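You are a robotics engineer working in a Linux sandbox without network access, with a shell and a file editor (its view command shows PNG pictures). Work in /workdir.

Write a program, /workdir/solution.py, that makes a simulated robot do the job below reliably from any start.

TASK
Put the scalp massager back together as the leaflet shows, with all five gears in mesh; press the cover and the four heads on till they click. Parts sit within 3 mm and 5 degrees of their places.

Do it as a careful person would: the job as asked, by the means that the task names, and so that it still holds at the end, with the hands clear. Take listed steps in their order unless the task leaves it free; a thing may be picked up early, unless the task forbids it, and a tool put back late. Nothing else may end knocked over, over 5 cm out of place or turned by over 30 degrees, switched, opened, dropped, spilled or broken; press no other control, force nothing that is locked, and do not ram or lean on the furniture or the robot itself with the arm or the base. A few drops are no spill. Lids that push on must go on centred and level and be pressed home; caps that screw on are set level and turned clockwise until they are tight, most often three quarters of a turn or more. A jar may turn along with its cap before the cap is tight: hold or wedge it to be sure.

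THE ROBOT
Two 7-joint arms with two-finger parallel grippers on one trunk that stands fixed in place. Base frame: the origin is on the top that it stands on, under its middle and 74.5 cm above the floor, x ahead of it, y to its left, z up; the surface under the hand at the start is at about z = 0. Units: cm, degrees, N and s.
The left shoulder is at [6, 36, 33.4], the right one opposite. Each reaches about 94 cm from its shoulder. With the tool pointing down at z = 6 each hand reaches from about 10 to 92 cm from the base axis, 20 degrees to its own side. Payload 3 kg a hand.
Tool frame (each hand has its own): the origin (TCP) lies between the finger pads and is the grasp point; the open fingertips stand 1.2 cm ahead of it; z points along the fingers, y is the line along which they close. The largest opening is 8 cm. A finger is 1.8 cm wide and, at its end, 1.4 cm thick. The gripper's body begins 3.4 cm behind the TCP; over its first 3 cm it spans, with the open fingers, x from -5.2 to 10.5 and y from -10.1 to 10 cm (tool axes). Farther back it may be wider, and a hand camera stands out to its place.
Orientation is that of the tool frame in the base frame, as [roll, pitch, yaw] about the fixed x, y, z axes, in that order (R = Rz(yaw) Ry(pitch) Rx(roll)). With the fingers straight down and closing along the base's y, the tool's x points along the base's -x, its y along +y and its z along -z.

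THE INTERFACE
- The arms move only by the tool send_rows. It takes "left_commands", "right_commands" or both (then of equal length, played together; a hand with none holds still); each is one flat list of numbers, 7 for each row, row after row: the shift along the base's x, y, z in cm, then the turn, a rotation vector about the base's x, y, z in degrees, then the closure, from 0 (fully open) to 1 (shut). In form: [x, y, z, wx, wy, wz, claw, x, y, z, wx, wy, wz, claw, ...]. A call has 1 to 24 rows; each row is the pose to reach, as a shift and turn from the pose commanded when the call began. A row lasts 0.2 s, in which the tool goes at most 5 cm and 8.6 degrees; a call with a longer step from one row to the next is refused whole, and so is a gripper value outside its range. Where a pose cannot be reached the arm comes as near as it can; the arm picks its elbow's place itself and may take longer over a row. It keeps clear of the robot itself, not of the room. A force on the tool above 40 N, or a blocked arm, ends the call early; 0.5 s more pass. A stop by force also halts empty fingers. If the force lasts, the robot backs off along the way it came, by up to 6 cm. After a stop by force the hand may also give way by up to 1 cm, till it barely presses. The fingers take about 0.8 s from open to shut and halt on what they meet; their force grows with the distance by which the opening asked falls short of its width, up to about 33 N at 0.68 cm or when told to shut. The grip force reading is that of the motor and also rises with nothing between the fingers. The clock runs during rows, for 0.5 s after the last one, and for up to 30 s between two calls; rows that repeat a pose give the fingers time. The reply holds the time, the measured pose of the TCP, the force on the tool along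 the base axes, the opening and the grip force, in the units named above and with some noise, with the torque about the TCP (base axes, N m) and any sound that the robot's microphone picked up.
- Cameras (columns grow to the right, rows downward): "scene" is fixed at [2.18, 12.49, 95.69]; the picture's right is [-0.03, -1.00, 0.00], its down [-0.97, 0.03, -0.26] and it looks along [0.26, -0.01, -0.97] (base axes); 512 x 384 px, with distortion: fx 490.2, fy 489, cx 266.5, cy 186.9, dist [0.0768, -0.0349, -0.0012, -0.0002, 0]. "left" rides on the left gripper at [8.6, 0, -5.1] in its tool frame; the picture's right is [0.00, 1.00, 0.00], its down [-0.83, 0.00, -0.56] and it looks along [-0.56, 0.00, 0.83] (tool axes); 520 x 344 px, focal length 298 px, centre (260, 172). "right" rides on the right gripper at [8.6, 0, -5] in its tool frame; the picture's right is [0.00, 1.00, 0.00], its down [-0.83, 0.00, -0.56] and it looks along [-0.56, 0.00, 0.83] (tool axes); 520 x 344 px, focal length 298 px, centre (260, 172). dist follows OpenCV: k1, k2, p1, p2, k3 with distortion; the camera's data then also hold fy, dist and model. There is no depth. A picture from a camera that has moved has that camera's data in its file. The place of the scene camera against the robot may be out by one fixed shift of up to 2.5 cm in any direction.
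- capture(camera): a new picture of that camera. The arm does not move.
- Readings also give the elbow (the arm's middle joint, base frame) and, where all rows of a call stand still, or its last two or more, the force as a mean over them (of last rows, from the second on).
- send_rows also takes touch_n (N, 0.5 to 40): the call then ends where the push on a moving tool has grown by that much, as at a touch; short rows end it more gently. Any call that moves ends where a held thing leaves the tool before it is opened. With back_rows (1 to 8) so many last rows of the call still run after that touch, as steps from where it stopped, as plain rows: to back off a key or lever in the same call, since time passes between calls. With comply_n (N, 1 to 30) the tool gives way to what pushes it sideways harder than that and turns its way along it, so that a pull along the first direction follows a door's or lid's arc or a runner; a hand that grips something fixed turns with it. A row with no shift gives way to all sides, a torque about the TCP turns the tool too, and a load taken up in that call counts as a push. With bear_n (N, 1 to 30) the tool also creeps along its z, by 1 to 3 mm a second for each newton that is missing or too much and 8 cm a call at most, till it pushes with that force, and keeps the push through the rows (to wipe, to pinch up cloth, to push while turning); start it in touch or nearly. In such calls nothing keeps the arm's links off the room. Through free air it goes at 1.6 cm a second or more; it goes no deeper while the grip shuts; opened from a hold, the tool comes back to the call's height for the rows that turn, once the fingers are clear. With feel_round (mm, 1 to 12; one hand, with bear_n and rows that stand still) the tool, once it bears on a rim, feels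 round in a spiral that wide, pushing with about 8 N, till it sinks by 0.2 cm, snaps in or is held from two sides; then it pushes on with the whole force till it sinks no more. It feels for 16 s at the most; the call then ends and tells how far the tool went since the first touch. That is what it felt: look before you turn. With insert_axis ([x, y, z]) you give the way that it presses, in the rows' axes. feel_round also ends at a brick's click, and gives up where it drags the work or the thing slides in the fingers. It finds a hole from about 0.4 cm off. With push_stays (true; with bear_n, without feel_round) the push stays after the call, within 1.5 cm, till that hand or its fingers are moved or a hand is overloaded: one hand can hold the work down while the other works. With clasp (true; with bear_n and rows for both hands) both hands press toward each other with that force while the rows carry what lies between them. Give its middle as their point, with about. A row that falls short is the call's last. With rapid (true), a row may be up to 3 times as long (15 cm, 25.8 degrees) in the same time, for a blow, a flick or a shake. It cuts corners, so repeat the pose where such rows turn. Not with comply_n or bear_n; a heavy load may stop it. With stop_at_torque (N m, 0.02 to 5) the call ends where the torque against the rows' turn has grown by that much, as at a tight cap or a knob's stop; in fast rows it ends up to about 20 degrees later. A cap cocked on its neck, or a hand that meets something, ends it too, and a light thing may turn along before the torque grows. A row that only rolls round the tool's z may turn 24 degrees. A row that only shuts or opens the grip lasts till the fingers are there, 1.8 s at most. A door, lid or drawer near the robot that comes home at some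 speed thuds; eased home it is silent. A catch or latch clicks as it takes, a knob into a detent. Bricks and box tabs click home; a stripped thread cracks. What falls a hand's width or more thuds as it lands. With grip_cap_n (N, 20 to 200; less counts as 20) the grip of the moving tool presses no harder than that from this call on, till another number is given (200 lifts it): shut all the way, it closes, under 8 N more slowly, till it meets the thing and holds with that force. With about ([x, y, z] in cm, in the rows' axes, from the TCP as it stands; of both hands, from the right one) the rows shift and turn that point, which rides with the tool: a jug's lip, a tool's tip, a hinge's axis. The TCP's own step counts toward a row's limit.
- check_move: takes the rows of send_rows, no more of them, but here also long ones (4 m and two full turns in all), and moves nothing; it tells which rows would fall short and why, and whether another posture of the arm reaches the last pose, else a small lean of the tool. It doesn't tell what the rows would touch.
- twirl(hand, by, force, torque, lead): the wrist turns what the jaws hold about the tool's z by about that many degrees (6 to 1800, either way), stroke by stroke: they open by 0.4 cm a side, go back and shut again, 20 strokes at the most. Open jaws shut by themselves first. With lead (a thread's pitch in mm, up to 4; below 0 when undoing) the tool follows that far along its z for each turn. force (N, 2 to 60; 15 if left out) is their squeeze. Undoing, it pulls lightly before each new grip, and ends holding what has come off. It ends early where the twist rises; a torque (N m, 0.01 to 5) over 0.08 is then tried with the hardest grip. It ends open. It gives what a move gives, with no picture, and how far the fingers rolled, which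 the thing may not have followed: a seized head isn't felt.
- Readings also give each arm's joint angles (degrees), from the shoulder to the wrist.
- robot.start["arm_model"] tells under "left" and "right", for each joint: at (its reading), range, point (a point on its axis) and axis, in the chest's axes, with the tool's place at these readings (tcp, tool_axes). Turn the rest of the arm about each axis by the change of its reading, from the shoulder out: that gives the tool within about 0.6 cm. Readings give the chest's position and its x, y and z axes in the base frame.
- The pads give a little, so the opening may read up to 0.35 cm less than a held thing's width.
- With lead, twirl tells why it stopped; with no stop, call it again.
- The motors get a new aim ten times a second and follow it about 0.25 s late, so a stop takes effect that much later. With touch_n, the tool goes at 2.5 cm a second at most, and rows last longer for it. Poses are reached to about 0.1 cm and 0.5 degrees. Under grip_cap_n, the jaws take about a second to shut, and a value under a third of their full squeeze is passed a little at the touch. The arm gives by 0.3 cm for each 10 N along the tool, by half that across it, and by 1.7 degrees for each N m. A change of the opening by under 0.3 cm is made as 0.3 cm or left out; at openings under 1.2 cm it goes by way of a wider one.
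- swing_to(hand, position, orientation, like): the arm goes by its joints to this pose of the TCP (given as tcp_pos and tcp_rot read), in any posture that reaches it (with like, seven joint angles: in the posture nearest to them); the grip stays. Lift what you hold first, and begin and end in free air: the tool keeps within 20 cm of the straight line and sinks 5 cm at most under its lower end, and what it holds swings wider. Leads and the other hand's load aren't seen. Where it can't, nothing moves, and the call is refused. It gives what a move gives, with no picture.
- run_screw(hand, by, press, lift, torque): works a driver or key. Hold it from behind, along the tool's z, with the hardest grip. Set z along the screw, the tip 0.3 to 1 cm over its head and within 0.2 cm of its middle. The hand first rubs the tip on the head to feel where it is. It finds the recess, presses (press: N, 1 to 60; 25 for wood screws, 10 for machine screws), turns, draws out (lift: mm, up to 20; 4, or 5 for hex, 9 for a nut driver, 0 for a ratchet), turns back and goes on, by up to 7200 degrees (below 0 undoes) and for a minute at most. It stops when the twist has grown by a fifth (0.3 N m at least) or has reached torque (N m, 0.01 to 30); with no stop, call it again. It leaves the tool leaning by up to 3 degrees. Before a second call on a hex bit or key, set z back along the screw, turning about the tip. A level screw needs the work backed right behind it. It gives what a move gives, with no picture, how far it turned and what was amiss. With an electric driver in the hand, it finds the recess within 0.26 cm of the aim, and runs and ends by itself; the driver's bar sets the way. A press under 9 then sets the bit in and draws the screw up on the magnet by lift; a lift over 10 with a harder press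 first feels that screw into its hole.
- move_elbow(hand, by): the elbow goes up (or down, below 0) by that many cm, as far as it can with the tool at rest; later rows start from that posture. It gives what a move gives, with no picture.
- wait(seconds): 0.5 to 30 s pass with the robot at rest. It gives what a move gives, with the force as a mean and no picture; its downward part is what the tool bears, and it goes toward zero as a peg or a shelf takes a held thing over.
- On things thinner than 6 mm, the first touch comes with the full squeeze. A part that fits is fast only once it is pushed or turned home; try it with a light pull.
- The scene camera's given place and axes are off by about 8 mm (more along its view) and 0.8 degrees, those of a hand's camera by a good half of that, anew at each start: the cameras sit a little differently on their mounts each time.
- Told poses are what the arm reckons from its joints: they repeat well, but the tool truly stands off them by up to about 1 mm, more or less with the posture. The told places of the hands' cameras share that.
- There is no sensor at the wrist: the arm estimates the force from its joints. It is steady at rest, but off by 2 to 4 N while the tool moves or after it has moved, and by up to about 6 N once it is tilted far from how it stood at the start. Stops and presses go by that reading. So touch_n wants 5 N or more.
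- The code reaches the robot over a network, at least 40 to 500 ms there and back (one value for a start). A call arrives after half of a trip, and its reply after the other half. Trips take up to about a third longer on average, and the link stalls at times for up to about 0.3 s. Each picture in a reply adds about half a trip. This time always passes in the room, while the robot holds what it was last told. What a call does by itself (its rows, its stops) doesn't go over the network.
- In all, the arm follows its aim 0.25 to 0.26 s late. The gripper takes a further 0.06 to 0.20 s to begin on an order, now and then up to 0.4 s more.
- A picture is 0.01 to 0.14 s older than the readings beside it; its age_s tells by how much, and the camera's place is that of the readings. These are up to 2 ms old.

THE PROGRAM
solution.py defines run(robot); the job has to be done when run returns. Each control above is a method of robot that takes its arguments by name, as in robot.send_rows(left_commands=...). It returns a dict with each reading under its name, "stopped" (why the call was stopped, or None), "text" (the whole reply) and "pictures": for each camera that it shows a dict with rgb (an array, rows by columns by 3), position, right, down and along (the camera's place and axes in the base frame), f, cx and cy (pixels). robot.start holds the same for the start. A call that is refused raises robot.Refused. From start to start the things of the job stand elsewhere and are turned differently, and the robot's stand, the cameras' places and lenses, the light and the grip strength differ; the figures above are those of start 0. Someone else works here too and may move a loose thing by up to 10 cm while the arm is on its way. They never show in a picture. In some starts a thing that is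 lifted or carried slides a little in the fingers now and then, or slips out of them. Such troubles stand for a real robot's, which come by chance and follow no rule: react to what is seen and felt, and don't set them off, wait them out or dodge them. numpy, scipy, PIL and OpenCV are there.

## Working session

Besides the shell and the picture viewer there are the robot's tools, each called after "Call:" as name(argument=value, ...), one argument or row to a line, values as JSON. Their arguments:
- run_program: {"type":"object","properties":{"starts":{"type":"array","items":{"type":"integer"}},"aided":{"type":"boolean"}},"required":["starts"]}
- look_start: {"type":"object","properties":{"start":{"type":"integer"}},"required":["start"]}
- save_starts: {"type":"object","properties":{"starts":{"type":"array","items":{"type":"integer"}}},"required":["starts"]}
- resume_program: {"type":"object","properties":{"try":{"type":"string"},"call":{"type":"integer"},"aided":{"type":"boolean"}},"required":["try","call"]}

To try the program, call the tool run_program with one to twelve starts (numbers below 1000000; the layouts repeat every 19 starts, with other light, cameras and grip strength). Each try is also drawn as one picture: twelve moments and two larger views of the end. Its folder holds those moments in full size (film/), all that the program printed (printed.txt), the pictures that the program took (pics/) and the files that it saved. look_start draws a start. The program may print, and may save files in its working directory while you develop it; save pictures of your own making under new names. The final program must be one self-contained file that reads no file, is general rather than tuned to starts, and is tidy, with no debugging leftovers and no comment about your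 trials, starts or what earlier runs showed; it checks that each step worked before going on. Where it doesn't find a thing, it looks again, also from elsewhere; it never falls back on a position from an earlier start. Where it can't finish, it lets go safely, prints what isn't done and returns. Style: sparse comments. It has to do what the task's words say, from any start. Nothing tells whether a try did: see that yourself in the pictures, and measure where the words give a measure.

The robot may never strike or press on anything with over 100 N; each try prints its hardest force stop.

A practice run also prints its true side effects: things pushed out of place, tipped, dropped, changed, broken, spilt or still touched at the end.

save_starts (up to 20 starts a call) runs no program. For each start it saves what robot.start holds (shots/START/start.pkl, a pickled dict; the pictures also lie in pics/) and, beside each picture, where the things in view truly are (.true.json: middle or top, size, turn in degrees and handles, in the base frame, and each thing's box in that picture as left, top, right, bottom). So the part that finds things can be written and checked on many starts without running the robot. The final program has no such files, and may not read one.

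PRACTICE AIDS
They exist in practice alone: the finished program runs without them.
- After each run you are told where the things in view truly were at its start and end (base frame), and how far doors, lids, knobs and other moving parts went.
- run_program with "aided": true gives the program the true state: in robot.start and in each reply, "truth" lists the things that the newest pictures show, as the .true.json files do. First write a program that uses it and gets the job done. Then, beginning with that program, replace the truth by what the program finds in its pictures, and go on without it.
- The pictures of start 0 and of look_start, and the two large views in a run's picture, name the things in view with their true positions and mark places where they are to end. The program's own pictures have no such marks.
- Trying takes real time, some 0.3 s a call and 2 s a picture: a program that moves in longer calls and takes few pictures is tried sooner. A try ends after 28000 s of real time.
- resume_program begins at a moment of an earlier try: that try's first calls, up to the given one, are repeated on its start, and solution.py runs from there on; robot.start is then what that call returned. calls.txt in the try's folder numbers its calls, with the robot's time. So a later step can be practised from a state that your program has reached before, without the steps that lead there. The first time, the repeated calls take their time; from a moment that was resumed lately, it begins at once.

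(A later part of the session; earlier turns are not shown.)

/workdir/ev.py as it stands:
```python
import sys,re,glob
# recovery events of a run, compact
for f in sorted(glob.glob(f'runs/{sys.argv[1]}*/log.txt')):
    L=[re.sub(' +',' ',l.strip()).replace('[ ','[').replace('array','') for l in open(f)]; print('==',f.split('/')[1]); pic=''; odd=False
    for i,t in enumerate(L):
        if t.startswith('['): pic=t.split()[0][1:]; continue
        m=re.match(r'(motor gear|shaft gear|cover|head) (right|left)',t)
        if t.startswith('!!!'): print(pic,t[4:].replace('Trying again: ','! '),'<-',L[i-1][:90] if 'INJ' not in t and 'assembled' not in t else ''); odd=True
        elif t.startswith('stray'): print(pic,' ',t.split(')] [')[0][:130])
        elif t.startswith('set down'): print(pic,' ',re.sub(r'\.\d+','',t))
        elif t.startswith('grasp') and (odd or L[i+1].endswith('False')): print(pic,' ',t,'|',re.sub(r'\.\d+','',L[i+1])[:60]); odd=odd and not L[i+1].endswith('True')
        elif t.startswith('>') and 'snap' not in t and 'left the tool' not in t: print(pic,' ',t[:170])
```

```bash
cd /workdir && python3 ev.py 025
```

```text
== 025_start1
13 ! the shaft gear is not where it was. <- found [36.85 27.38 0.95 0. 0. 8.57] 0.0 moved [-0.47 0.43 0. 0. 0. 9.73]
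17   grasp right 35 1 gap 2.5 cost -1.92 w 1.3 yaw 6 lean 0 rel 0 | shaft gear right [44 26 0 -0. -0. -9] True
20 ! INJECTED shaft gear 1 at 0.0. <- 
27   grasp right 35 1 gap 2.05 cost -1.94 w 1.3 yaw 165 lean 0 rel 0 | shaft gear right [28 30 0 -0. -0. -3] True
46 ! INJECTED shaft gear 4 at 5.8. <- 
52   stray shaft gear [(([42.73, 18.66, 2.69, -16.71, 115.09, 4.83]), 116, 0.38
52   grasp right 22 1 gap 1.3 cost 0.35 w 3.6 yaw 194 lean 15 rel 102 | shaft gear right [42 18 2 -16 115 4] False
54   set down [40 30 2 0 66 0] tilt 66 lean 36 yaw 180 w 3
60   grasp right 35 1 gap 4.17 cost -1.82 w 1.3 yaw 225 lean 0 rel 0 | shaft gear right [39 30 0 -0. -0. -2] True
78 assembled up to stop <- 
== 025_start10
8 ! INJECTED motor gear 0 at 8.2. <- 
14   grasp right 14 1 gap 0.15 cost -0.37 w 1.4 yaw 138 lean 0 rel 0 | motor gear right [27 22 0 -0. -0. -11] True
17 ! the motor gear is not seen to sit well in the fingers. <- held [0.16 -0.05 -2. 0. -0. -164.98] 0.03 w 1.28
18   set down [25 26 1 -0. -0. -151 ] tilt 0 lean 0 yaw 0 w 1
19   grasp right 35 1 gap 1.21 cost -1.27 w 1.4 yaw -31 lean 0 rel 0 | motor gear right [26. 26 0 0. 0. -1 ] True
40 ! INJECTED shaft gear 3 at 1.9. <- 
46   stray shaft gear [(([29.55, 13.3 , 6.34, 3.69, 117.78, -20.46]), 117, 0.53
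46   grasp right 31 1 gap 4.59 cost -1.99 w 1.3 yaw 51 lean 0 rel 0 | shaft gear right [40 35 0 0. -0. 6] True
50 ! the shaft gear has turned too far in the fingers. <- hover 5.5 off [0.01 0.06 -0.02 -0.25 -0.04 -0.14] gap -0.38
51   set down [36 30 1. 0. 0. -46] tilt 0 lean 0 yaw 0 w 1
57   stray shaft gear [(([29.55, 13.3 , 6.38, 3.66, 117.76, -20.71]), 117, 0.55
57   grasp right 7 1 gap 0.7 cost 0.1 w 0.65 yaw 68 lean 30 rel 90 | shaft gear right [29 13 6 3 117 -20] False
59   set down [32 34 2 -20 76 -24] tilt 78 lean 12 yaw 90 w 0
65   stray shaft gear [(([31.39, 18.49, 9.2 , 68.83, 110.65, -62.81]), 118, 0.18
67   stray shaft gear [(([33.36, 34.98, 2.81, 0.08, 116.66, -0.2 ]), 117, 0.46
67   grasp right 164 3 gap 1.06 cost -0.07 w 0.65 yaw 85 lean 33 rel 90 | shaft gear right [33 34 2 0 116 -0 ] False
69   set down [32 34 2 -13 77 -16] tilt 78 lean 12 yaw 90 w 0
75   stray shaft gear [(([37.67, 17.04, 5.37, 127.23, 2.1 , -97.58]), 103, 0.21
77   stray shaft gear [(([33.38, 34.84, 2.64, 15.64, 114.66, 9.39]), 116, 0.46
77   grasp right 104 3 gap 1.06 cost -0.08 w 0.65 yaw 86 lean 29 rel 90 | shaft gear right [33 34 2 15 114 9] False
79   set down [32 34 2 -0 78 -0] tilt 78 lean 12 yaw 90 w 0
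85   stray shaft gear [(([33.74, 20.01, 5.54, 84.03, 62.75, -57.3 ]), 99, 0.32
85   grasp right 2 1 gap 0.2 cost 0.98 w 0.65 yaw -5 lean 35 rel 90 | shaft gear right [33 20 5 84 62 -57 ] False
86   > right 811.5 at [29.94 18.8 9.77] for [30.12 18.71 9.24] w 1.4 []
86 ! the fingers met something on their way to the shaft gear. <- > right 811.5 at [29.94 18.8 9.77] for [30.12 18.71 9.24] w 1.4 []
92   stray shaft gear [(([32.61, 17.3 , 9.79, 96.49, 92.44, -38.54]), 128, 0.15
95   stray shaft gear [(([16.99, 21.23, 2.01, -19.69, 71.28, -21.58]), 73, 0.36
95   grasp right 452 2 gap 1.72 cost -1.51 w 1.3 yaw -6 lean 30 rel 48 | shaft gear right [16 21 2 -19 71 -21] False
96 ! the shaft gear is not where it was. <- found [17.73 20.76 2.01 -16.46 72.53 -16.98] 0.09 moved [0.42 -0.35 0.69 -0.26 0.56 5.32]
102   stray shaft gear [(([27.71, 15.63, 6.51, -16.19, -93.36, 16.44]), 94, 0.17
105   stray shaft gear [(([26.78, 15.79, 7.19, -3.04, 77.29, -1.9 ]), 77, 0.3
108   stray shaft gear [(([17.34, 11.4 , 3.21, -145.94, -5.47, 99.09]), 112, 0.37
108   grasp right 337 6 gap 5.11 cost -0.59 w 0.65 yaw 88 lean 22 rel 90 | shaft gear right [17 11 3 -145 -5 99] False
110 ! the fingers did not close on the shaft gear. <- found [17.46 10.21 3.19 144.14 -10.05 -93.7 ] 0.23 moved [0.05 0.41 0.01 -0.58 0.67 6.01]
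116   stray shaft gear [(([33.22, 16.68, 9.34, -42.76, -48.69, -87.41]), 58, 0.15
119   stray shaft gear [(([17.31, 13.37, 1.56, 7.79, 63.94, 16.15]), 64, 0.35
119   grasp right 427 1 gap 1.59 cost -1.51 w 1.3 yaw 5 lean 17 rel 48 | shaft gear right [17 13 1 7 63 16] False
120 ! the shaft gear is not where it was. <- found [17.43 13.65 1.56 10.39 64.84 19.52] 0.14 moved [0.14 0.24 0.12 0.54 1.01 4. ]
126   stray shaft gear [(([41.78, 4.86, 2.51, 42.48, -53.19, 104.75]), 58, 0.19
129   stray shaft gear [(([14.5 , 9.29, 1.53, 13.12, 106.8 , 9.61]), 107, 0.21
132   stray shaft gear [(([21.69, -9.33, 1.46, -82.81, 73.25, 62.06]), 102, 0.26
134   stray shaft gear [(([33.51, 35.01, 2.71, 0.4 , 116.31, -0.34]), 116, 0.49
134   grasp right 128 2 gap 1.11 cost -0.11 w 0.65 yaw 87 lean 28 rel 90 | shaft gear right [33 35 2 0 116 -0] False
136   set down [32 34 2 -7 77 -8] tilt 77 lean 12 yaw 90 w 0
136 Not in place: shaft gear, shaft gear, cover, head, head, head, head <- set down [32.22 34.98 2.7 -7.18 77.07 -8.72] tilt 77 lean 12 yaw 90 w 0.64
== 025_start12
14 ! INJECTED shaft gear 1 at 0.0. <- 
20   grasp right 36 1 gap 2.5 cost -1.92 w 1.3 yaw 94 lean 0 rel 0 | shaft gear right [45 26 0 0. -0. -8] True
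29 ! INJECTED shaft gear 3 at 8.1. <- 
35   stray shaft gear [(([30.01, 22.83, 2.73, -8.94, 129.49, 65.22]), 117, 0.4
35   grasp right 20 2 gap 1.09 cost 0.6 w 3.6 yaw 67 lean 17 rel 114 | shaft gear right [30 22 2 -8 129 65] False
37   set down [38 30 3 74 -89 -99] tilt 96 lean 18 yaw 150 w 3
43   stray shaft gear [(([41.01, 14.92, 2.79, 7.54, 88.98, 6.28]), 89, 0.32
43   grasp right 65 1 gap 0.96 cost -1.23 w 1.3 yaw 181 lean 19 rel 72 | shaft gear right [41 14 2 7 88 6] False
44 ! the shaft gear is not where it was. <- found [41.93 15.91 2.78 4.8 88.66 3.06] -0.02 moved [0.18 0.99 0.91 0.25 -0.49 -3.8 ]
50   stray shaft gear [(([37.29, 19.7 , 5.48, 86.77, 57.22, -54.8 ]), 98, 0.32
50   grasp right 2 1 gap 0.19 cost 0.98 w 0.65 yaw -6 lean 30 rel 90 | shaft gear right [37 19 5 86 57 -54 ] False
52 ! the shaft gear is not where it was. <- found [35.86 19.26 5.44 81.2 71.22 -65.19] 0.21 moved [-0.15 -0.43 0.5 0.85 0.9 -6.45]
58   stray shaft gear [(([40.94, 16.2 , 2.85, -20.54, 87.26, -15.21]), 89, 0.28
61   stray shaft gear [(([38.21, 31.08, 2.75, -138.19, 23.58, 80.74]), 118, 0.45
61   grasp right 111 3 gap 1.84 cost -0.24 w 1.3 yaw 152 lean 4 rel 114 | shaft gear right [38 31 2 -138 23 80] False
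63 ! the shaft gear slipped out of the fingers. <- > right 558.6 at [36.39 32.28 11.9 ] for [36.43 32.39 13. ] w 0.0 ['stopped in row 11 (rig
69   stray shaft gear [(([40.98, 14.81, 4.82, 6.32, 89.25, 6.68]), 89, 0.24
72   stray shaft gear [(([37.29, 31.28, 2.81, -134.03, 53.8 , 84.71]), 118, 0.5
72   grasp right 130 3 gap 2.0 cost -0.33 w 1.3 yaw 146 lean 2 rel 120 | shaft gear right [37 31 2 -134 53 84] False
74   set down [38 30 3 -111 40 116] tilt 90 lean 30 yaw 150 w 1
80   stray shaft gear [(([34.83, 9.68, 5.87, 82.26, -50.26, 44.02]), 93, 0.24
83   stray shaft gear [(([37.21, 31.13, 2.78, -112.62, 58.9 , 59.16]), 117, 0.4
83   grasp right 62 2 gap 2.04 cost -0.32 w 1.3 yaw 113 lean 4 rel 114 | shaft gear right [37 31 2 -112 58 59] False
85   set down [38 30 2 -102 18 109] tilt 84 lean 30 yaw 150 w 1
91   stray shaft gear [(([40.82, 16.64, 5.79, -127.93, -13.08, 124.75]), 92, 0.23
94   stray shaft gear [(([37.35, 30.06, 2.84, 147.87, -27.33, -89.93]), 118, 0.47
94   grasp right 134 3 gap 2.61 cost 0.13 w 3.6 yaw 167 lean 13 rel 120 | shaft gear right [37 30 2 147 -27 -89] False
96   set down [38 31 2 139 -0 -113] tilt 102 lean 18 yaw 180 w 3
102   stray shaft gear [(([35.44, 9.66, 5.97, 72.32, -68.72, 65.03]), 92, 0.24
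105   stray shaft gear [(([38.23, 31.01, 2.77, 154.2 , -0.95, -92.54]), 118, 0.46
105   grasp right 140 1 gap 1.4 cost -0.51 w 1.3 yaw 0 lean 22 rel 96 | shaft gear right [38 31 2 154 -0 -92] False
107   set down [40 26 2 -15 58 26] tilt 60 lean 36 yaw 210 w 1
113   grasp right 13 1 gap 0.67 cost -1.29 w 1.3 yaw 20 lean 0 rel 0 | shaft gear right [40 24 0 0. -0. 7] True
141 assembled up to stop <- 
== 025_start3
14 ! INJECTED shaft gear 1 at 6.5. <- 
21   grasp right 35 1 gap 0.67 cost -1.33 w 1.3 yaw 44 lean 0 rel 0 | shaft gear right [36 24 0 0. -0. -0] True
46 ! INJECTED shaft gear 4 at 3.2. <- 
53   stray shaft gear [(([37.55, 15.92, 6.92, 36.92, 85.32, -14.98]), 93, 0.56
53   grasp right 76 1 gap 0.08 cost 0.06 w 1.3 yaw 146 lean 22 rel 72 | shaft gear right [37 15 6 36 85 -14] False
55   set down [40 30 1 -1 24 51] tilt 24 lean 48 yaw 210 w 1
59   grasp right 36 1 gap 2.38 cost -1.98 w 1.3 yaw 124 lean 0 rel 0 | shaft gear right [40 30 0 0. -0. -10] True
77 assembled up to stop <- 
== 025_start8
7 ! the motor gear is not where it was. <- found [27.98 26.25 0.95 -0. 0. 6.75] 0.01 moved [-0.33 0.41 -0. -0. -0. 0.17]
13   grasp right 35 1 gap 0.15 cost -0.36 w 1.4 yaw 129 lean 0 rel 0 | motor gear right [24 17 0 -0. -0. 9] True
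16 ! the motor gear is not seen to sit well in the fingers. <- held [0.08 -0.02 -2.05 -0. -0. -129.84] 0.11 w 1.3
17   set down [27 26. 1 -0. -0. -120] tilt 0 lean 0 yaw 0 w 1
23   grasp right 35 1 gap 1.62 cost -1.5 w 1.4 yaw -24 lean 0 rel 0 | motor gear right [27 25 0 -0. -0. 6] True
26 ! INJECTED motor gear 0 at 1.9. <- 
32   stray motor gear [(([33.34, 15.86, 4.5 , 0.12, -0.88, -132.65]), 1, 0.54
32   grasp right 34 1 gap 0.45 cost -0.93 w 1.4 yaw 147 lean 5 rel 6 | motor gear right [33 15 4 0 -0 -132] False
34   set down [27 26. 1 0. -0. -100] tilt 0 lean 6 yaw 180 w 1
35   grasp right 35 1 gap 0.66 cost -1.21 w 1.4 yaw 77 lean 0 rel 0 | motor gear right [28 26 0 -0. 0. -13] True
66 ! INJECTED shaft gear 4 at 0.0. <- 
75   grasp right 5 1 gap 2.23 cost -1.99 w 1.88 yaw 3 lean 0 rel 0 | cover right [44 -1 0 0. -0. 3] True
84 assembled up to stop <- 
```

```bash
cd /workdir && wc -l core.py hand.py job.py && cat core.py
```

```text
  552 core.py
  125 hand.py
  614 job.py
 1291 total
"""Assembles the scalp massager: motor gear, four shaft gears, cover, four heads. Units: cm, degrees, N."""
from dataclasses import dataclass
from functools import cached_property, lru_cache
from itertools import islice, product

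import cv2
import numpy as np
from scipy import fft
from scipy.optimize import least_squares
from scipy.spatial import ConvexHull
from scipy.spatial.transform import Rotation

BOARD = 0.95     # top of the work board
RIM = 5.28       # heights over the housing's foot
FLOOR = 3.53
PIN_TIP = 4.64
PITCH = 3.25     # from the middle pin to the others
TRAVEL = 13.0    # the TCP's height on its way
LEANS = (-22, 48)   # how far the hand can lean close to the board
LEVEL = (1, 1, 0, 0, 0, 10)   # freedom of a fit: shifts, then turns
FREE = (0.5, 0.5, 0.5, 10, 10, 10)
UP = np.array([0.0, 0.0, 1.0])
DOWN = np.diag([-1.0, 1.0, -1.0, 1.0])


# ---------------------------------------------------------------- poses

def pose(x=0.0, y=0.0, z=0.0, yaw=0.0):
    c, s = np.cos(np.radians(yaw)), np.sin(np.radians(yaw))
    return np.array([[c, -s, 0, x], [s, c, 0, y], [0, 0, 1, z], [0, 0, 0, 1]], float)


def rigid(shift, turn):
    T = pose(*shift)
    T[:3, :3] = Rotation.from_rotvec(turn, degrees=True).as_matrix()
    return T


def apply(T, points):
    return points @ T[:3, :3].T + T[:3, 3]


inv = np.linalg.inv
norm = np.linalg.norm


def yaw_of(T):
    return np.degrees(np.arctan2(T[1, 0] - T[0, 1], T[0, 0] + T[1, 1]))


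def turn_of(T):
    return Rotation.from_matrix(T[:3, :3]).as_rotvec(degrees=True)


def distance(A, B):
    return norm(A[:3, 3] - B[:3, 3])


def tilt_of(T):
    return np.degrees(np.arccos(np.clip(T[2, 2], -1, 1)))


def lean_of(tool):
    return tilt_of(tool @ DOWN)


def wrap(angle, period=360):
    return (angle + period / 2) % period - period / 2


def unit(vector):
    return vector / norm(vector)


def swing(a, b, pivot=np.zeros(3)):
    """The shortest turn about the pivot that takes direction a to b."""
    axis = np.cross(a, b)
    return rigid(pivot, axis / (norm(axis) + 1e-12) * np.degrees(np.arctan2(norm(axis), np.dot(a, b)))) @ pose(*-pivot)


def heading(yaw):
    return pose(yaw=yaw)[:3, 0]


def pitched(angle):
    return rigid([0, 0, 0], [0, angle, 0])


def upright(position, yaw, lean=0):
    """Tool pose with the fingers down and the camera looking along yaw; a lean raises the camera's side."""
    return pose(*position, yaw) @ pitched(lean) @ DOWN


# ---------------------------------------------------------------- shapes

class Solid:
    """A convex body that knows its outline and what it hides."""

    def __init__(self, points):
        hull = ConvexHull(points)
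        faces = hull.equations
        self.planes = np.unique(faces.round(6), axis=0)
        edges = np.array([(corners[k - 1], corners[k - 2], i, j)
                          for i, (corners, beside) in enumerate(zip(hull.simplices, hull.neighbors))
                          for k, j in enumerate(beside) if i < j])
        self.ends = points[edges[:, :2]]
        self.faces = faces[edges[:, 2:]]
        self.sharp = (self.faces[:, 0, :3] * self.faces[:, 1, :3]).sum(1) < 0.2
        self.middle = points.mean(0)
        self.radius = norm(points - self.middle, axis=1).max()

    def outline(self, eye):
        front = self.faces @ np.append(eye, 1) > 0
        return self.ends[(front[:, 0] != front[:, 1]) | (front.all(1) & self.sharp)]

    def hides(self, points, eye, grow):
        rays = points - eye
        near = norm(np.cross(rays, self.middle - eye), axis=1) < (self.radius + 0.5) * norm(rays, axis=1)
        a = points[near] @ self.planes[:, :3].T + self.planes[:, 3] - grow
        b = self.planes @ np.append(eye, 1) - grow
        t = a / (a - b + 1e-12)
        enter = np.where((a > 0) & (b <= 0), t, 0).max(1)
        leave = np.where((a <= 0) & (b > 0), t, 1).min(1)
        near[near] = (enter < leave) & ~((a > 0) & (b > 0)).any(1)
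        return near


class Shape:
    """Convex bodies together with closed lines drawn on them."""

    def __init__(self, clouds, loops=()):
        self.clouds, self.loops = list(clouds), list(loops)
        self.solids = [Solid(c) for c in self.clouds]

    @cached_property
    def points(self):
        """Points all over its edges."""
        ends = np.vstack([solid.ends for solid in self.solids])
        points = np.vstack([ends[:, 0], ends[:, 1], ends.mean(1)])
        return points[np.unique((points / 0.25).round(), axis=0, return_index=True)[1]]

    def hides(self, points, eye, grow):
        hidden = np.zeros(len(points), bool)
        for solid in self.solids:
            hidden[~hidden] = solid.hides(points[~hidden], eye, grow)
        return hidden

    def gap(self, points):
        """How far the nearest point keeps from it; below zero inside."""
        return min((points @ s.planes[:, :3].T + s.planes[:, 3]).max(1).min(initial=9) for s in self.solids)

    def contour(self, eye, spacing):
        ends = np.vstack([s.outline(eye) for s in self.solids]
                         + [np.stack([p, np.roll(p, -1, 0)], 1) for p in self.loops])
        along = ends[:, 1] - ends[:, 0]
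        length = norm(along, axis=1)
        total = np.cumsum(length)
        at = np.arange(spacing / 2, total[-1], spacing)
        i = np.searchsorted(total, at)
        tangents = along[i] / length[i, None]
        points = ends[i, 1] - tangents * (total[i] - at)[:, None]
        seen = ~self.hides(points, eye, -0.01)
        return points[seen], tangents[seen]


def ring(radius, z, x=0.0, y=0.0, n=32, power=2):
    t = np.arange(n) * 2 * np.pi / n
    r = radius / (np.abs(np.cos(t)) ** power + np.abs(np.sin(t)) ** power) ** (1 / power)
    return np.stack([x + r * np.cos(t), y + r * np.sin(t), np.full(n, float(z))], 1)


def lathe(profile, **where):
    return np.vstack([ring(r, z, **where) for r, z in profile])


def around(points, n):
    return [apply(pose(yaw=360 * k / n), np.array(points, float)) for k in range(n)]


def box(xs, ys, zs):
    return np.array([[x, y, z] for x in xs for y in ys for z in zs], float)


CORNER = PITCH / np.sqrt(2)
TOOTH = np.vstack([box([x], [-w, w], [0.16, 0.49]) for x, w in ((1.2, 0.2), (1.55, 0.16), (1.8, 0.07))]
                  + [box([1.2, 1.7], [0], [0.03, 0.62])])
WHEEL = [lathe([(1.35, 0), (1.35, 0.65)])] + around(TOOTH, 12)
STEM = [lathe([(0.65, 0.65), (0.65, 2.32), (0.57, 2.4)]), lathe([(0.4, 2.4), (0.4, 3.33), (0.28, 3.45)])]
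PRONG = lathe([(0.41, 1.4), (0.325, 2.49), (0.28, 2.69), (0.163, 2.836), (0.03, 2.89)], x=0.8, n=20)
PLATE = np.vstack(around([[2.575, 2.575, z] + 2.5 * heading(a) for a in range(0, 91, 18) for z in (0, 0.32)], 4))
SHELL = lathe([(4.5, 0), (4.93, 0.65), (5.2, 5.18), (5.1, RIM)], n=80, power=4)
MOUTH = ring(4.7, RIM + 0.001, n=80, power=4)

MOTOR_GEAR = Shape(WHEEL + [lathe([(0.7, 0.65), (0.7, 1.55), (0.62, 1.63)])])
SHAFT_GEAR = Shape(WHEEL + STEM)
HEAD = Shape([lathe([(1.26, 0), (1.306, 0.05), (1.26, 1.4)])] + around(PRONG, 4))
COVER = Shape([PLATE, lathe([(0.94, 0.32), (0.94, 1.68), (0.82, 1.8)])], around(ring(0.75, 0.325, CORNER, CORNER), 4))
LID = Shape([c + [0, 0, RIM] for c in COVER.clouds], [c + [0, 0, RIM] for c in COVER.loops])
HOUSING = Shape([SHELL], [MOUTH])
CLOSED = Shape([SHELL, *LID.clouds], LID.loops)
OPENING = Shape([], [MOUTH])
WALL = Shape(np.vstack([ring(r, z, n=24, power=4)[[k - 1, k]] for r in (4.7, 5.2) for z in (0, RIM)]) for k in range(24))


SIDES = np.vstack([ring(r, z, n=96, power=4) for r, z in ((5, 2), (5.1, 3), (5.15, 4), (5.2, 5.2), (4.7, RIM), (4.7, 4.4))])
DECK = box(np.linspace(-4.2, 4.2, 22), np.linspace(-4.2, 4.2, 22), [0])
PINS = np.vstack([ring(0.3, PIN_TIP, n=6), *around(ring(0.3, PIN_TIP, CORNER, CORNER, 6), 4)])

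PALM = [box([-3, 3], [-10, 10], [-3.4, -12]), box([-5.2, 10.5], [-2.5, 2.5], [-3.4, -12])]
WRIST = lathe([(7, -12), (7, -20), (7, -30)], n=8)


def fingers(width):
    half = width / 2
    tip = box([-0.9, 0.9], [half, half + 1.4], [-0.8, 1.2])
    root = np.vstack([box([-0.9, 0.9], [half + 0.5, half + 1.4], [-0.8]), box([-1.1, 1.1], [half + 1.2, half + 2.8], [-3.4])])
    return around(tip, 2) + around(root, 2)


@lru_cache
def gripper(width):
    return Shape(fingers(width) + PALM)


@dataclass(frozen=True, eq=False)
class Kind:
    name: str
    shape: Shape
    colour: str
    match: float        # least score of a sighting
    period: float       # its symmetry about its axis
    radius: float
    height: float
    holds: tuple = ()   # heights on its axis where the fingers can take it, with its width there
    grasp: float = 0    # height of the TCP over its foot when it is taken to be fitted
    entry: float = 0    # how far over its seat it meets its pin or peg
    sighting: float = 0  # how far over its seat it is lined up by sight
    catch: float = 0    # how far over its seat its catch begins

    @property
    def width(self):
        return self.holds[0][1]


BODY = Kind("housing", HOUSING, "teal", 0.5, 90, 6.0, RIM)
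MOTOR = Kind("motor gear", MOTOR_GEAR, "yellow", 0.22, 30, 1.8, 1.63, ((1.3, 1.4), (0.33, 3.6)), 2.03, 1.11, 1.5)
SHAFT = Kind("shaft gear", SHAFT_GEAR, "white", 0.22, 30, 1.8, 3.45, ((1.75, 1.3), (2.3, 1.3), (3.3, 0.8), (0.33, 3.6)), 2.55, 1.11, 1.5)
TOP = Kind("cover", COVER, "white", 0.55, 90, 6.0, 1.8, ((1.4, 1.88),), 1.72, 1.72, 3.8, 0.2)
PRONGS = Kind("head", HEAD, "pink", 0.35, 90, 1.35, 2.89, ((0.9, 2.62), (1.5, 2.62), (2.3, 2.35)), 1.6, 1.07, 1.5, 0.6)


# ---------------------------------------------------------------- pictures

def sample(image, uv, method=cv2.INTER_LINEAR):
    uv = uv.astype(np.float32)
    return cv2.remap(image, uv[..., 0], uv[..., 1], method, borderMode=cv2.BORDER_CONSTANT)


def told_pose(picture):
    T = pose(*picture["position"])
    T[:3, :3] = Rotation.from_matrix(np.array([picture[k] for k in ("right", "down", "along")]).T).as_matrix()
    return T


class View:
    """One picture with its camera; finds known shapes in it by their edges."""

    def __init__(self, picture, correction=np.eye(4)):
        self.rgb = np.ascontiguousarray(picture["rgb"], np.uint8)
        self.told = told_pose(picture)
        self.correct(correction)
        self.focal = np.array([picture["f"], picture.get("fy") or picture["f"]])
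        self.centre = np.array([picture["cx"], picture["cy"]]) - 0.5
        dist = picture.get("dist")
        self.dist = None if dist is None else np.array(dist, float)
        self.blockers = []
        self.light = cv2.GaussianBlur((self.rgb.astype(np.float32) / 255) ** 2.2, (0, 0), 0.7)
        level = cv2.GaussianBlur(self.light, (0, 0), 2.5)
        level = level + level.mean(2, keepdims=True) + 0.03
        gx, gy = (cv2.Sobel(self.light, -1, *d, ksize=1) / level for d in ((1, 0), (0, 1)))
        tensor = np.dstack([(gx * gx - gy * gy).sum(2), (2 * gx * gy).sum(2), (gx * gx + gy * gy).sum(2)])
        tensor = cv2.GaussianBlur(tensor, (0, 0), 0.7)
        self.grain = tensor[..., :2] / (tensor[..., 2:] + 0.005 + 2 * np.median(tensor[..., 2]))

    def correct(self, correction):
        self.camera = self.told @ correction
        self.eye = self.camera[:3, 3]

    def project(self, points):
        q = (points - self.eye) @ self.camera[:3, :3]
        xy = q[..., :2] / np.maximum(q[..., 2:], 0.1)
        if self.dist is not None:
            r2 = np.minimum((xy * xy).sum(-1, keepdims=True), 1.0)
            xy = xy * (1 + r2 * (self.dist[0] + r2 * (self.dist[1] + r2 * self.dist[4])))
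        return xy * self.focal + self.centre

    def inside(self, uv, margin=4):
        return ((uv >= margin) & (uv < np.array(self.rgb.shape[1::-1]) - margin)).all(-1)

    def hidden(self, points, blockers=()):
        hidden = np.zeros(len(points), bool)
        for shape, T in [*self.blockers, *blockers]:
            hidden |= shape.hides(apply(inv(T), points), apply(inv(T), self.eye), 0.08)
        return hidden

    def pixel(self, point):
        """Size of a pixel at that point."""
        return max((point - self.eye) @ self.camera[:3, 2], 1.0) / self.focal[0]

    def normals(self, points, tangents):
        along = self.project(points + 0.01 * tangents) - self.project(points)
        length = norm(along, axis=1)
        return along[:, ::-1] * [1, -1] / (length[:, None] + 1e-12), length > 0.3 * np.median(length)

    def contour(self, shape, T, blockers=(), spacing=2.0):
        """Visible contour points and their normals in the picture; none if too little shows."""
        points, tangents = shape.contour(apply(inv(T), self.eye), spacing * self.pixel(T[:3, 3]))
        points = apply(T, points)
        normals, clear = self.normals(points, tangents @ T[:3, :3].T)
        seen = self.inside(self.project(points)) & ~self.hidden(points, blockers)
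        keep = seen & clear & (seen.sum() > max(20, 0.15 * len(seen)))
        return points[keep], normals[keep]

    def agreement(self, points, normals):
        """How well the picture's edges run along the contour: near 0 by chance, 1 at best."""
        doubled = np.stack([normals[:, 0] ** 2 - normals[:, 1] ** 2, 2 * normals[:, 0] * normals[:, 1]], 1)
        return (sample(self.grain, self.project(points)) * doubled).sum(-1).mean(-1)

    def search(self, shape, starts, span, blockers=()):
        """The best match among the start poses, each shifted sideways by up to span."""
        best, found = -1.0, starts[0]
        step = max(1.5 * self.pixel(found[:3, 3]), span / 24)
        ticks = np.arange(-int(span / step), int(span / step) + 1) * step
        shifts = box(ticks, ticks, [0])
        for T in starts:
            points, normals = self.contour(shape, T, blockers)
            if len(points):
                few = slice(None, None, 1 + len(points) // 200)
                scores = self.agreement(points[few] + shifts[:, None], normals[few])
                if scores.max() > best:
                    best, found = scores.max(), pose(*shifts[scores.argmax()]) @ T
        return found

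    def fresh_grain(self, known, blur):
        """The picture's edges without the outlines of known things."""
        fresh = np.ones(self.rgb.shape[:2], np.float32)
        for shape, T in known:
            points, _ = self.contour(shape, T, [other for other in known if other[1] is not T], 1.0)
            u, v = self.project(points).round().astype(int).T
            fresh[v, u] = 0
        return cv2.GaussianBlur(self.grain * cv2.erode(fresh, np.ones((2, 2)))[..., None], (0, 0), blur)

    def sweep(self, kind, point, span, known):
        """Rough matches, in any attitude, for a part with its middle within span of the point."""
        step = max(1.0, kind.radius / self.pixel(point) / 26)
        cell = step * self.pixel(point)
        size = fft.next_fast_len(int(2 * (span + 1.4 * kind.radius) / cell) + 8)
        ticks = np.arange(size) - size // 2
        grid, centre = np.dstack(np.meshgrid(ticks, ticks)), self.project(point)
        patch = centre + step * grid
        tint, levels = self.tint(kind)
        allowed = (sample(tint, patch) > levels[0]) & (np.abs(grid).max(2) * cell <= span)
        for T in (T for shape, T in known if shape is kind.shape):
            allowed &= norm(patch - self.project(apply(T, kind.height / 2 * UP)), axis=2) * self.pixel(T[:3, 3]) > 0.8
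        if allowed.sum() < 30:
            return []
        spectrum = fft.fft2(sample(self.fresh_grain(known, 0.8 * step), patch).view(np.complex64)[..., 0])
        ray = unit(point - self.eye)
        rolls = [rigid(point, roll * ray) @ pose(*-point) for roll in range(0, 360, 12)]
        places, matches = patch[allowed], []
        for pitch, spin in product(range(6, 180, 12), range(0, kind.period, 15)):
            T = pose(*point) @ swing(UP, -ray) @ pitched(pitch) @ pose(z=-kind.height / 2, yaw=spin)
            local, tangents = kind.shape.contour(apply(inv(T), self.eye), 2 * cell)
            for R in rolls @ T:
                points = apply(R, local)
                normals, _ = self.normals(points, tangents @ R[:3, :3].T)
                u, v = ((self.project(points) - centre) / step).round().astype(int).T % size
                stencil = np.zeros((size, size), np.complex64)
                stencil[v, u] = (normals @ [1, 1j]) ** 2 / np.sqrt(len(points))
                scores = fft.ifft2(spectrum * fft.fft2(stencil).conj()).real[allowed]
                matches.append((scores.max(), places[scores.argmax()], R))
        matches.sort(key=lambda match: -match[0])
        return [(score, swing(ray, self.ground(uv, 0) - self.eye, self.eye) @ R) for score, uv, R in matches[:30]]

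    def edges(self, points, normals, reach):
        """For each point, the nearby edge along its normal and that edge's weight."""
        offsets = np.arange(-reach - 1, reach + 1.01, 0.5)
        uv = self.project(points)
        line = uv[:, None] + offsets[:, None] * normals[:, None]
        aside = (normals[:, ::-1] * [0.8, -0.8])[:, None]
        profile = sum(sample(self.light, line + k * aside, cv2.INTER_CUBIC) for k in (-1, 0, 1)) / 3
        level = profile.mean(1, keepdims=True)
        slope = norm((profile[:, 2:] - profile[:, :-2]) / (level + level.mean(2, keepdims=True) + 0.03), axis=2)
        a, b, c = slope[:, :-2], slope[:, 1:-1], slope[:, 2:]
        offsets = offsets[2:-2]
        peak = (b >= a) & (b > c)
        pick = np.arange(len(uv)), (peak * b * np.exp(-(offsets / reach) ** 2)).argmax(1)
        a, b, c = a[pick], b[pick], c[pick]
        offset = offsets[pick[1]] + 0.25 * np.clip((a - c) / (a - 2 * b + c - 1e-9), -1, 1)
        return uv + offset[:, None] * normals, peak[pick] * b ** 2 / (b ** 2 + 0.06 ** 2)

    def locate(self, shape, T, span, period=0, blockers=(), slack=LEVEL):
        """Finds a shape near T, turned about its axis by anything within the period."""
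        turns = np.arange(-period / 2, period / 2, 5 if period < 90 else 7.5) if period else [0]
        T = self.search(shape, [T @ pose(yaw=a) for a in turns], span, blockers)
        return refine([self], shape, T, slack, blockers)

    def ground(self, uv, z):
        ray = self.camera[:3, :3] @ np.append((uv - self.centre) / self.focal, 1)
        return self.eye + ray * (z - self.eye[2]) / min(ray[2], -0.05)

    def tint(self, kind):
        """How much each pixel has of the kind's colour, and a range of levels at which to cut that."""
        rgb = cv2.GaussianBlur(self.rgb.astype(np.float32), (0, 0), 1.2)
        h, w = rgb.shape[:2]
        r, g, b = cv2.split(rgb / np.median(rgb[h // 6:-h // 6, w // 6:-w // 6], axis=(0, 1)).astype(np.float32))
        if kind.colour == "white":
            return np.minimum(np.minimum(r, g), b), np.geomspace(0.55, 2.5, 27)
        excess = {"teal": np.minimum(g, b) - r, "yellow": np.minimum(r, g) - b, "pink": r - g - np.maximum(g - b, 0)}
        return excess[kind.colour] / (r + g + b + 0.25), np.arange(0.05, 0.36, 0.025)

    def blobs(self, kind, z):
        """Places where a patch of about the kind's colour and size lies at that height."""
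        tint, levels = self.tint(kind)
        found = []
        for level in levels:
            _, _, boxes, _ = cv2.connectedComponentsWithStats((tint > level).astype(np.uint8))
            for left, top, w, h, area in boxes[1:][boxes[1:, 4] > 60]:
                point = self.ground(np.array([left + w / 2, top + h / 2]), z + kind.height / 2)
                size = np.array([w, h]) * self.pixel(point) / (2 * kind.radius)
                if 0.6 < size.max() < 1.7 and size.min() > 0.3 and area > 0.15 * w * h:
                    found.append(point[:2])
        places = []
        while found:
            near = norm(np.array(found)[:, None] - found, axis=2) < 0.6 * kind.radius
            group = near[near.sum(1).argmax()]
            if group.sum() > 1:
                places.append(np.median(np.array(found)[group], axis=0))
            found = [p for p, taken in zip(found, group) if not taken]
        return places

    def white_wall(self, frame, blockers):
        """Where, going along the frame's x, the surface ends at something white: the leaflet's foot."""
        ahead = np.arange(7, 40, 0.25)
        points = apply(frame, box(ahead, np.linspace(-14, 14, 29), [0]))
        white = sample(self.rgb, self.project(points)[None])[0].min(1)
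        white = np.ma.masked_array(white, self.hidden(points, blockers)).reshape(len(ahead), -1)
        level = np.log(np.ma.median(white, axis=1).filled(255) + 20)
        rise = level[4:] - level[:-4]
        return frame @ pose(ahead[np.argmax(rise > min(0.15, 0.8 * rise.max())) + 3])


def refine(views, shape, start, slack, blockers=(), coarse=1.0):
    """Fits a pose to the edges and scores it. slack: how far it may shift along and turn about its own axes."""
    slack = np.maximum(slack, 1e-4)

    def moved(x):
        return start @ rigid(x[:3], x[3:])

    def contours(x):
        found = [(view, *view.contour(shape, moved(x), blockers)) for view in views]
        return [contour for contour in found if len(contour[1])]

    def misfit(x):
        return np.concatenate([((view.project(apply(moved(x), local)) - targets) * normals).sum(1)
                               for view, local, normals, targets, _ in seen])

    x = np.zeros(6)
    for reach in (3.5 * coarse, 2.5 * coarse, 1.5 * coarse, 1.5):
        seen = [(view, apply(inv(moved(x)), points), normals, *view.edges(points, normals, reach))
                for view, points, normals in contours(x)]
        if not seen:
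            return start, 0.0
        weights = np.concatenate([contour[-1] for contour in seen])
        slopes = (np.stack([misfit(x + d) for d in 1e-3 * np.eye(6)], 1) - misfit(x)[:, None]) / 1e-3
        for _ in range(4):
            r = misfit(x)
            w = 0.5 * weights / (1 + (r / (0.3 * reach)) ** 2)
            x = x - np.linalg.solve(slopes.T * w @ slopes + np.diag(slack ** -2.0), slopes.T @ (w * r) + x / slack ** 2)
    scores = np.array([(view.agreement(points[None], normals)[0], len(points)) for view, points, normals in contours(x)])
    return moved(x), float(np.average(scores[:, 0], weights=scores[:, 1])) if len(scores) else 0.0


def resolve(view, views, kind, T, blockers):
    """Takes a rough match in one view to the pose that suits all views; gives that, its score and its weight."""
    shape = kind.shape
    if kind.radius > 3:
        T, _ = refine([view], shape, T, FREE, blockers, coarse=4)
    T, _ = view.locate(shape, T, 0.2, min(kind.period, 30), blockers, FREE)
    shifts = np.arange(-2.5, 2.5, 0.06)[:, None] * unit(T[:3, 3] - view.eye)
    support = np.zeros(len(shifts))
    for other in views:
        points, normals = other.contour(shape, T, blockers)
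        if other is not view and len(points):
            support += other.agreement(points + shifts[:, None], normals) * len(points)
    T = pose(*shifts[support.argmax()]) @ T
    for _ in range(2):
        T, score = refine(views, shape, T, FREE, blockers)
    shown = sum(len(v.contour(shape, T, blockers)[0]) for v in views)
    whole = sum(len(shape.contour(apply(inv(T), v.eye), 2 * v.pixel(T[:3, 3]))[0]) for v in views)
    score *= min(1, 2.2 * shown / (whole + 1))
    return T, score, score * np.sqrt(shown)


def find_stray(views, kind, tiles, seats, known):
    """A part that lies anyhow in one of the tiles (middle, span) or on a seat, or None. The first known thing is the housing."""
    def possible(T):
        points = apply(T, np.vstack([*kind.shape.clouds, *(solid.middle for solid in kind.shape.solids)]))
        ceiling = 10 if norm(T[:2, 3] - known[0][1][:2, 3]) < 7 + kind.radius else BOARD + 0.5
        return -0.4 < points[:, 2].min() < ceiling and all(shape.gap(apply(inv(P), points)) > -0.35 for shape, P in known)

    def best(count):
        return list(islice((r for r in sorted(results, key=lambda r: -r[2]) if possible(r[0])), count))

    results = []
    for view in views:
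        rough = [match for point, span in tiles if view.inside(view.project(point))
                 for match in view.sweep(kind, point, span, known)]
        taken = []
        for _, T in sorted(rough, key=lambda match: -match[0]):
            if len(taken) < 10 and all(distance(T, P) > 0.8 or T[:3, 2] @ P[:3, 2] < 0.93 for P in taken):
                taken.append(T)
        results += [resolve(view, views, kind, T, known) for T in taken + seats]
    overturned = pose(z=kind.shape.clouds[0][:, 2].max()) @ DOWN
    for count, change in ((4, pose()), (2, overturned), (2, pose())):
        results += [resolve(view, views, kind, T @ change, known) for T, *_ in best(count) for view in views]
    log('   stray', kind.name, [(vec(T), round(tilt_of(T)), round(score, 2)) for T, score, _ in best(1)], [(round(r[1], 2), round(r[2])) for r in best(12)[::4]])  #DBG
    return next((T for T, score, _ in best(1) if score > kind.match + 0.09), None)


def calibrate(views, shape, housing):
    """The camera's true place on the hand, from views of the housing from several sides."""
    x = np.array([0, 0, 0, 0, 0, 0, housing[0, 3], housing[1, 3], yaw_of(housing)], float)
    seen = []
    for view, T in views:
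        points, normals = view.contour(shape, T, spacing=4)
        seen.append((view, apply(inv(T), points), normals, *view.edges(points, normals, 2.0)))

    def misfit(x):
        rows = [x[:6] / 0.5]
        for view, local, normals, targets, weights in seen:
            view.correct(rigid(x[:3], x[3:6]))
            uv = view.project(apply(pose(x[6], x[7], housing[2, 3], x[8]), local))
            rows.append(weights * ((uv - targets) * normals).sum(1))
        return np.concatenate(rows)

    for scale in (5.0, 0.5):
        result = least_squares(misfit, x, loss="soft_l1", f_scale=scale)
        x = result.x
    return rigid(x[:3], x[3:6]), pose(x[6], x[7], housing[2, 3], x[8]), np.percentile(np.abs(result.fun), 70)
```

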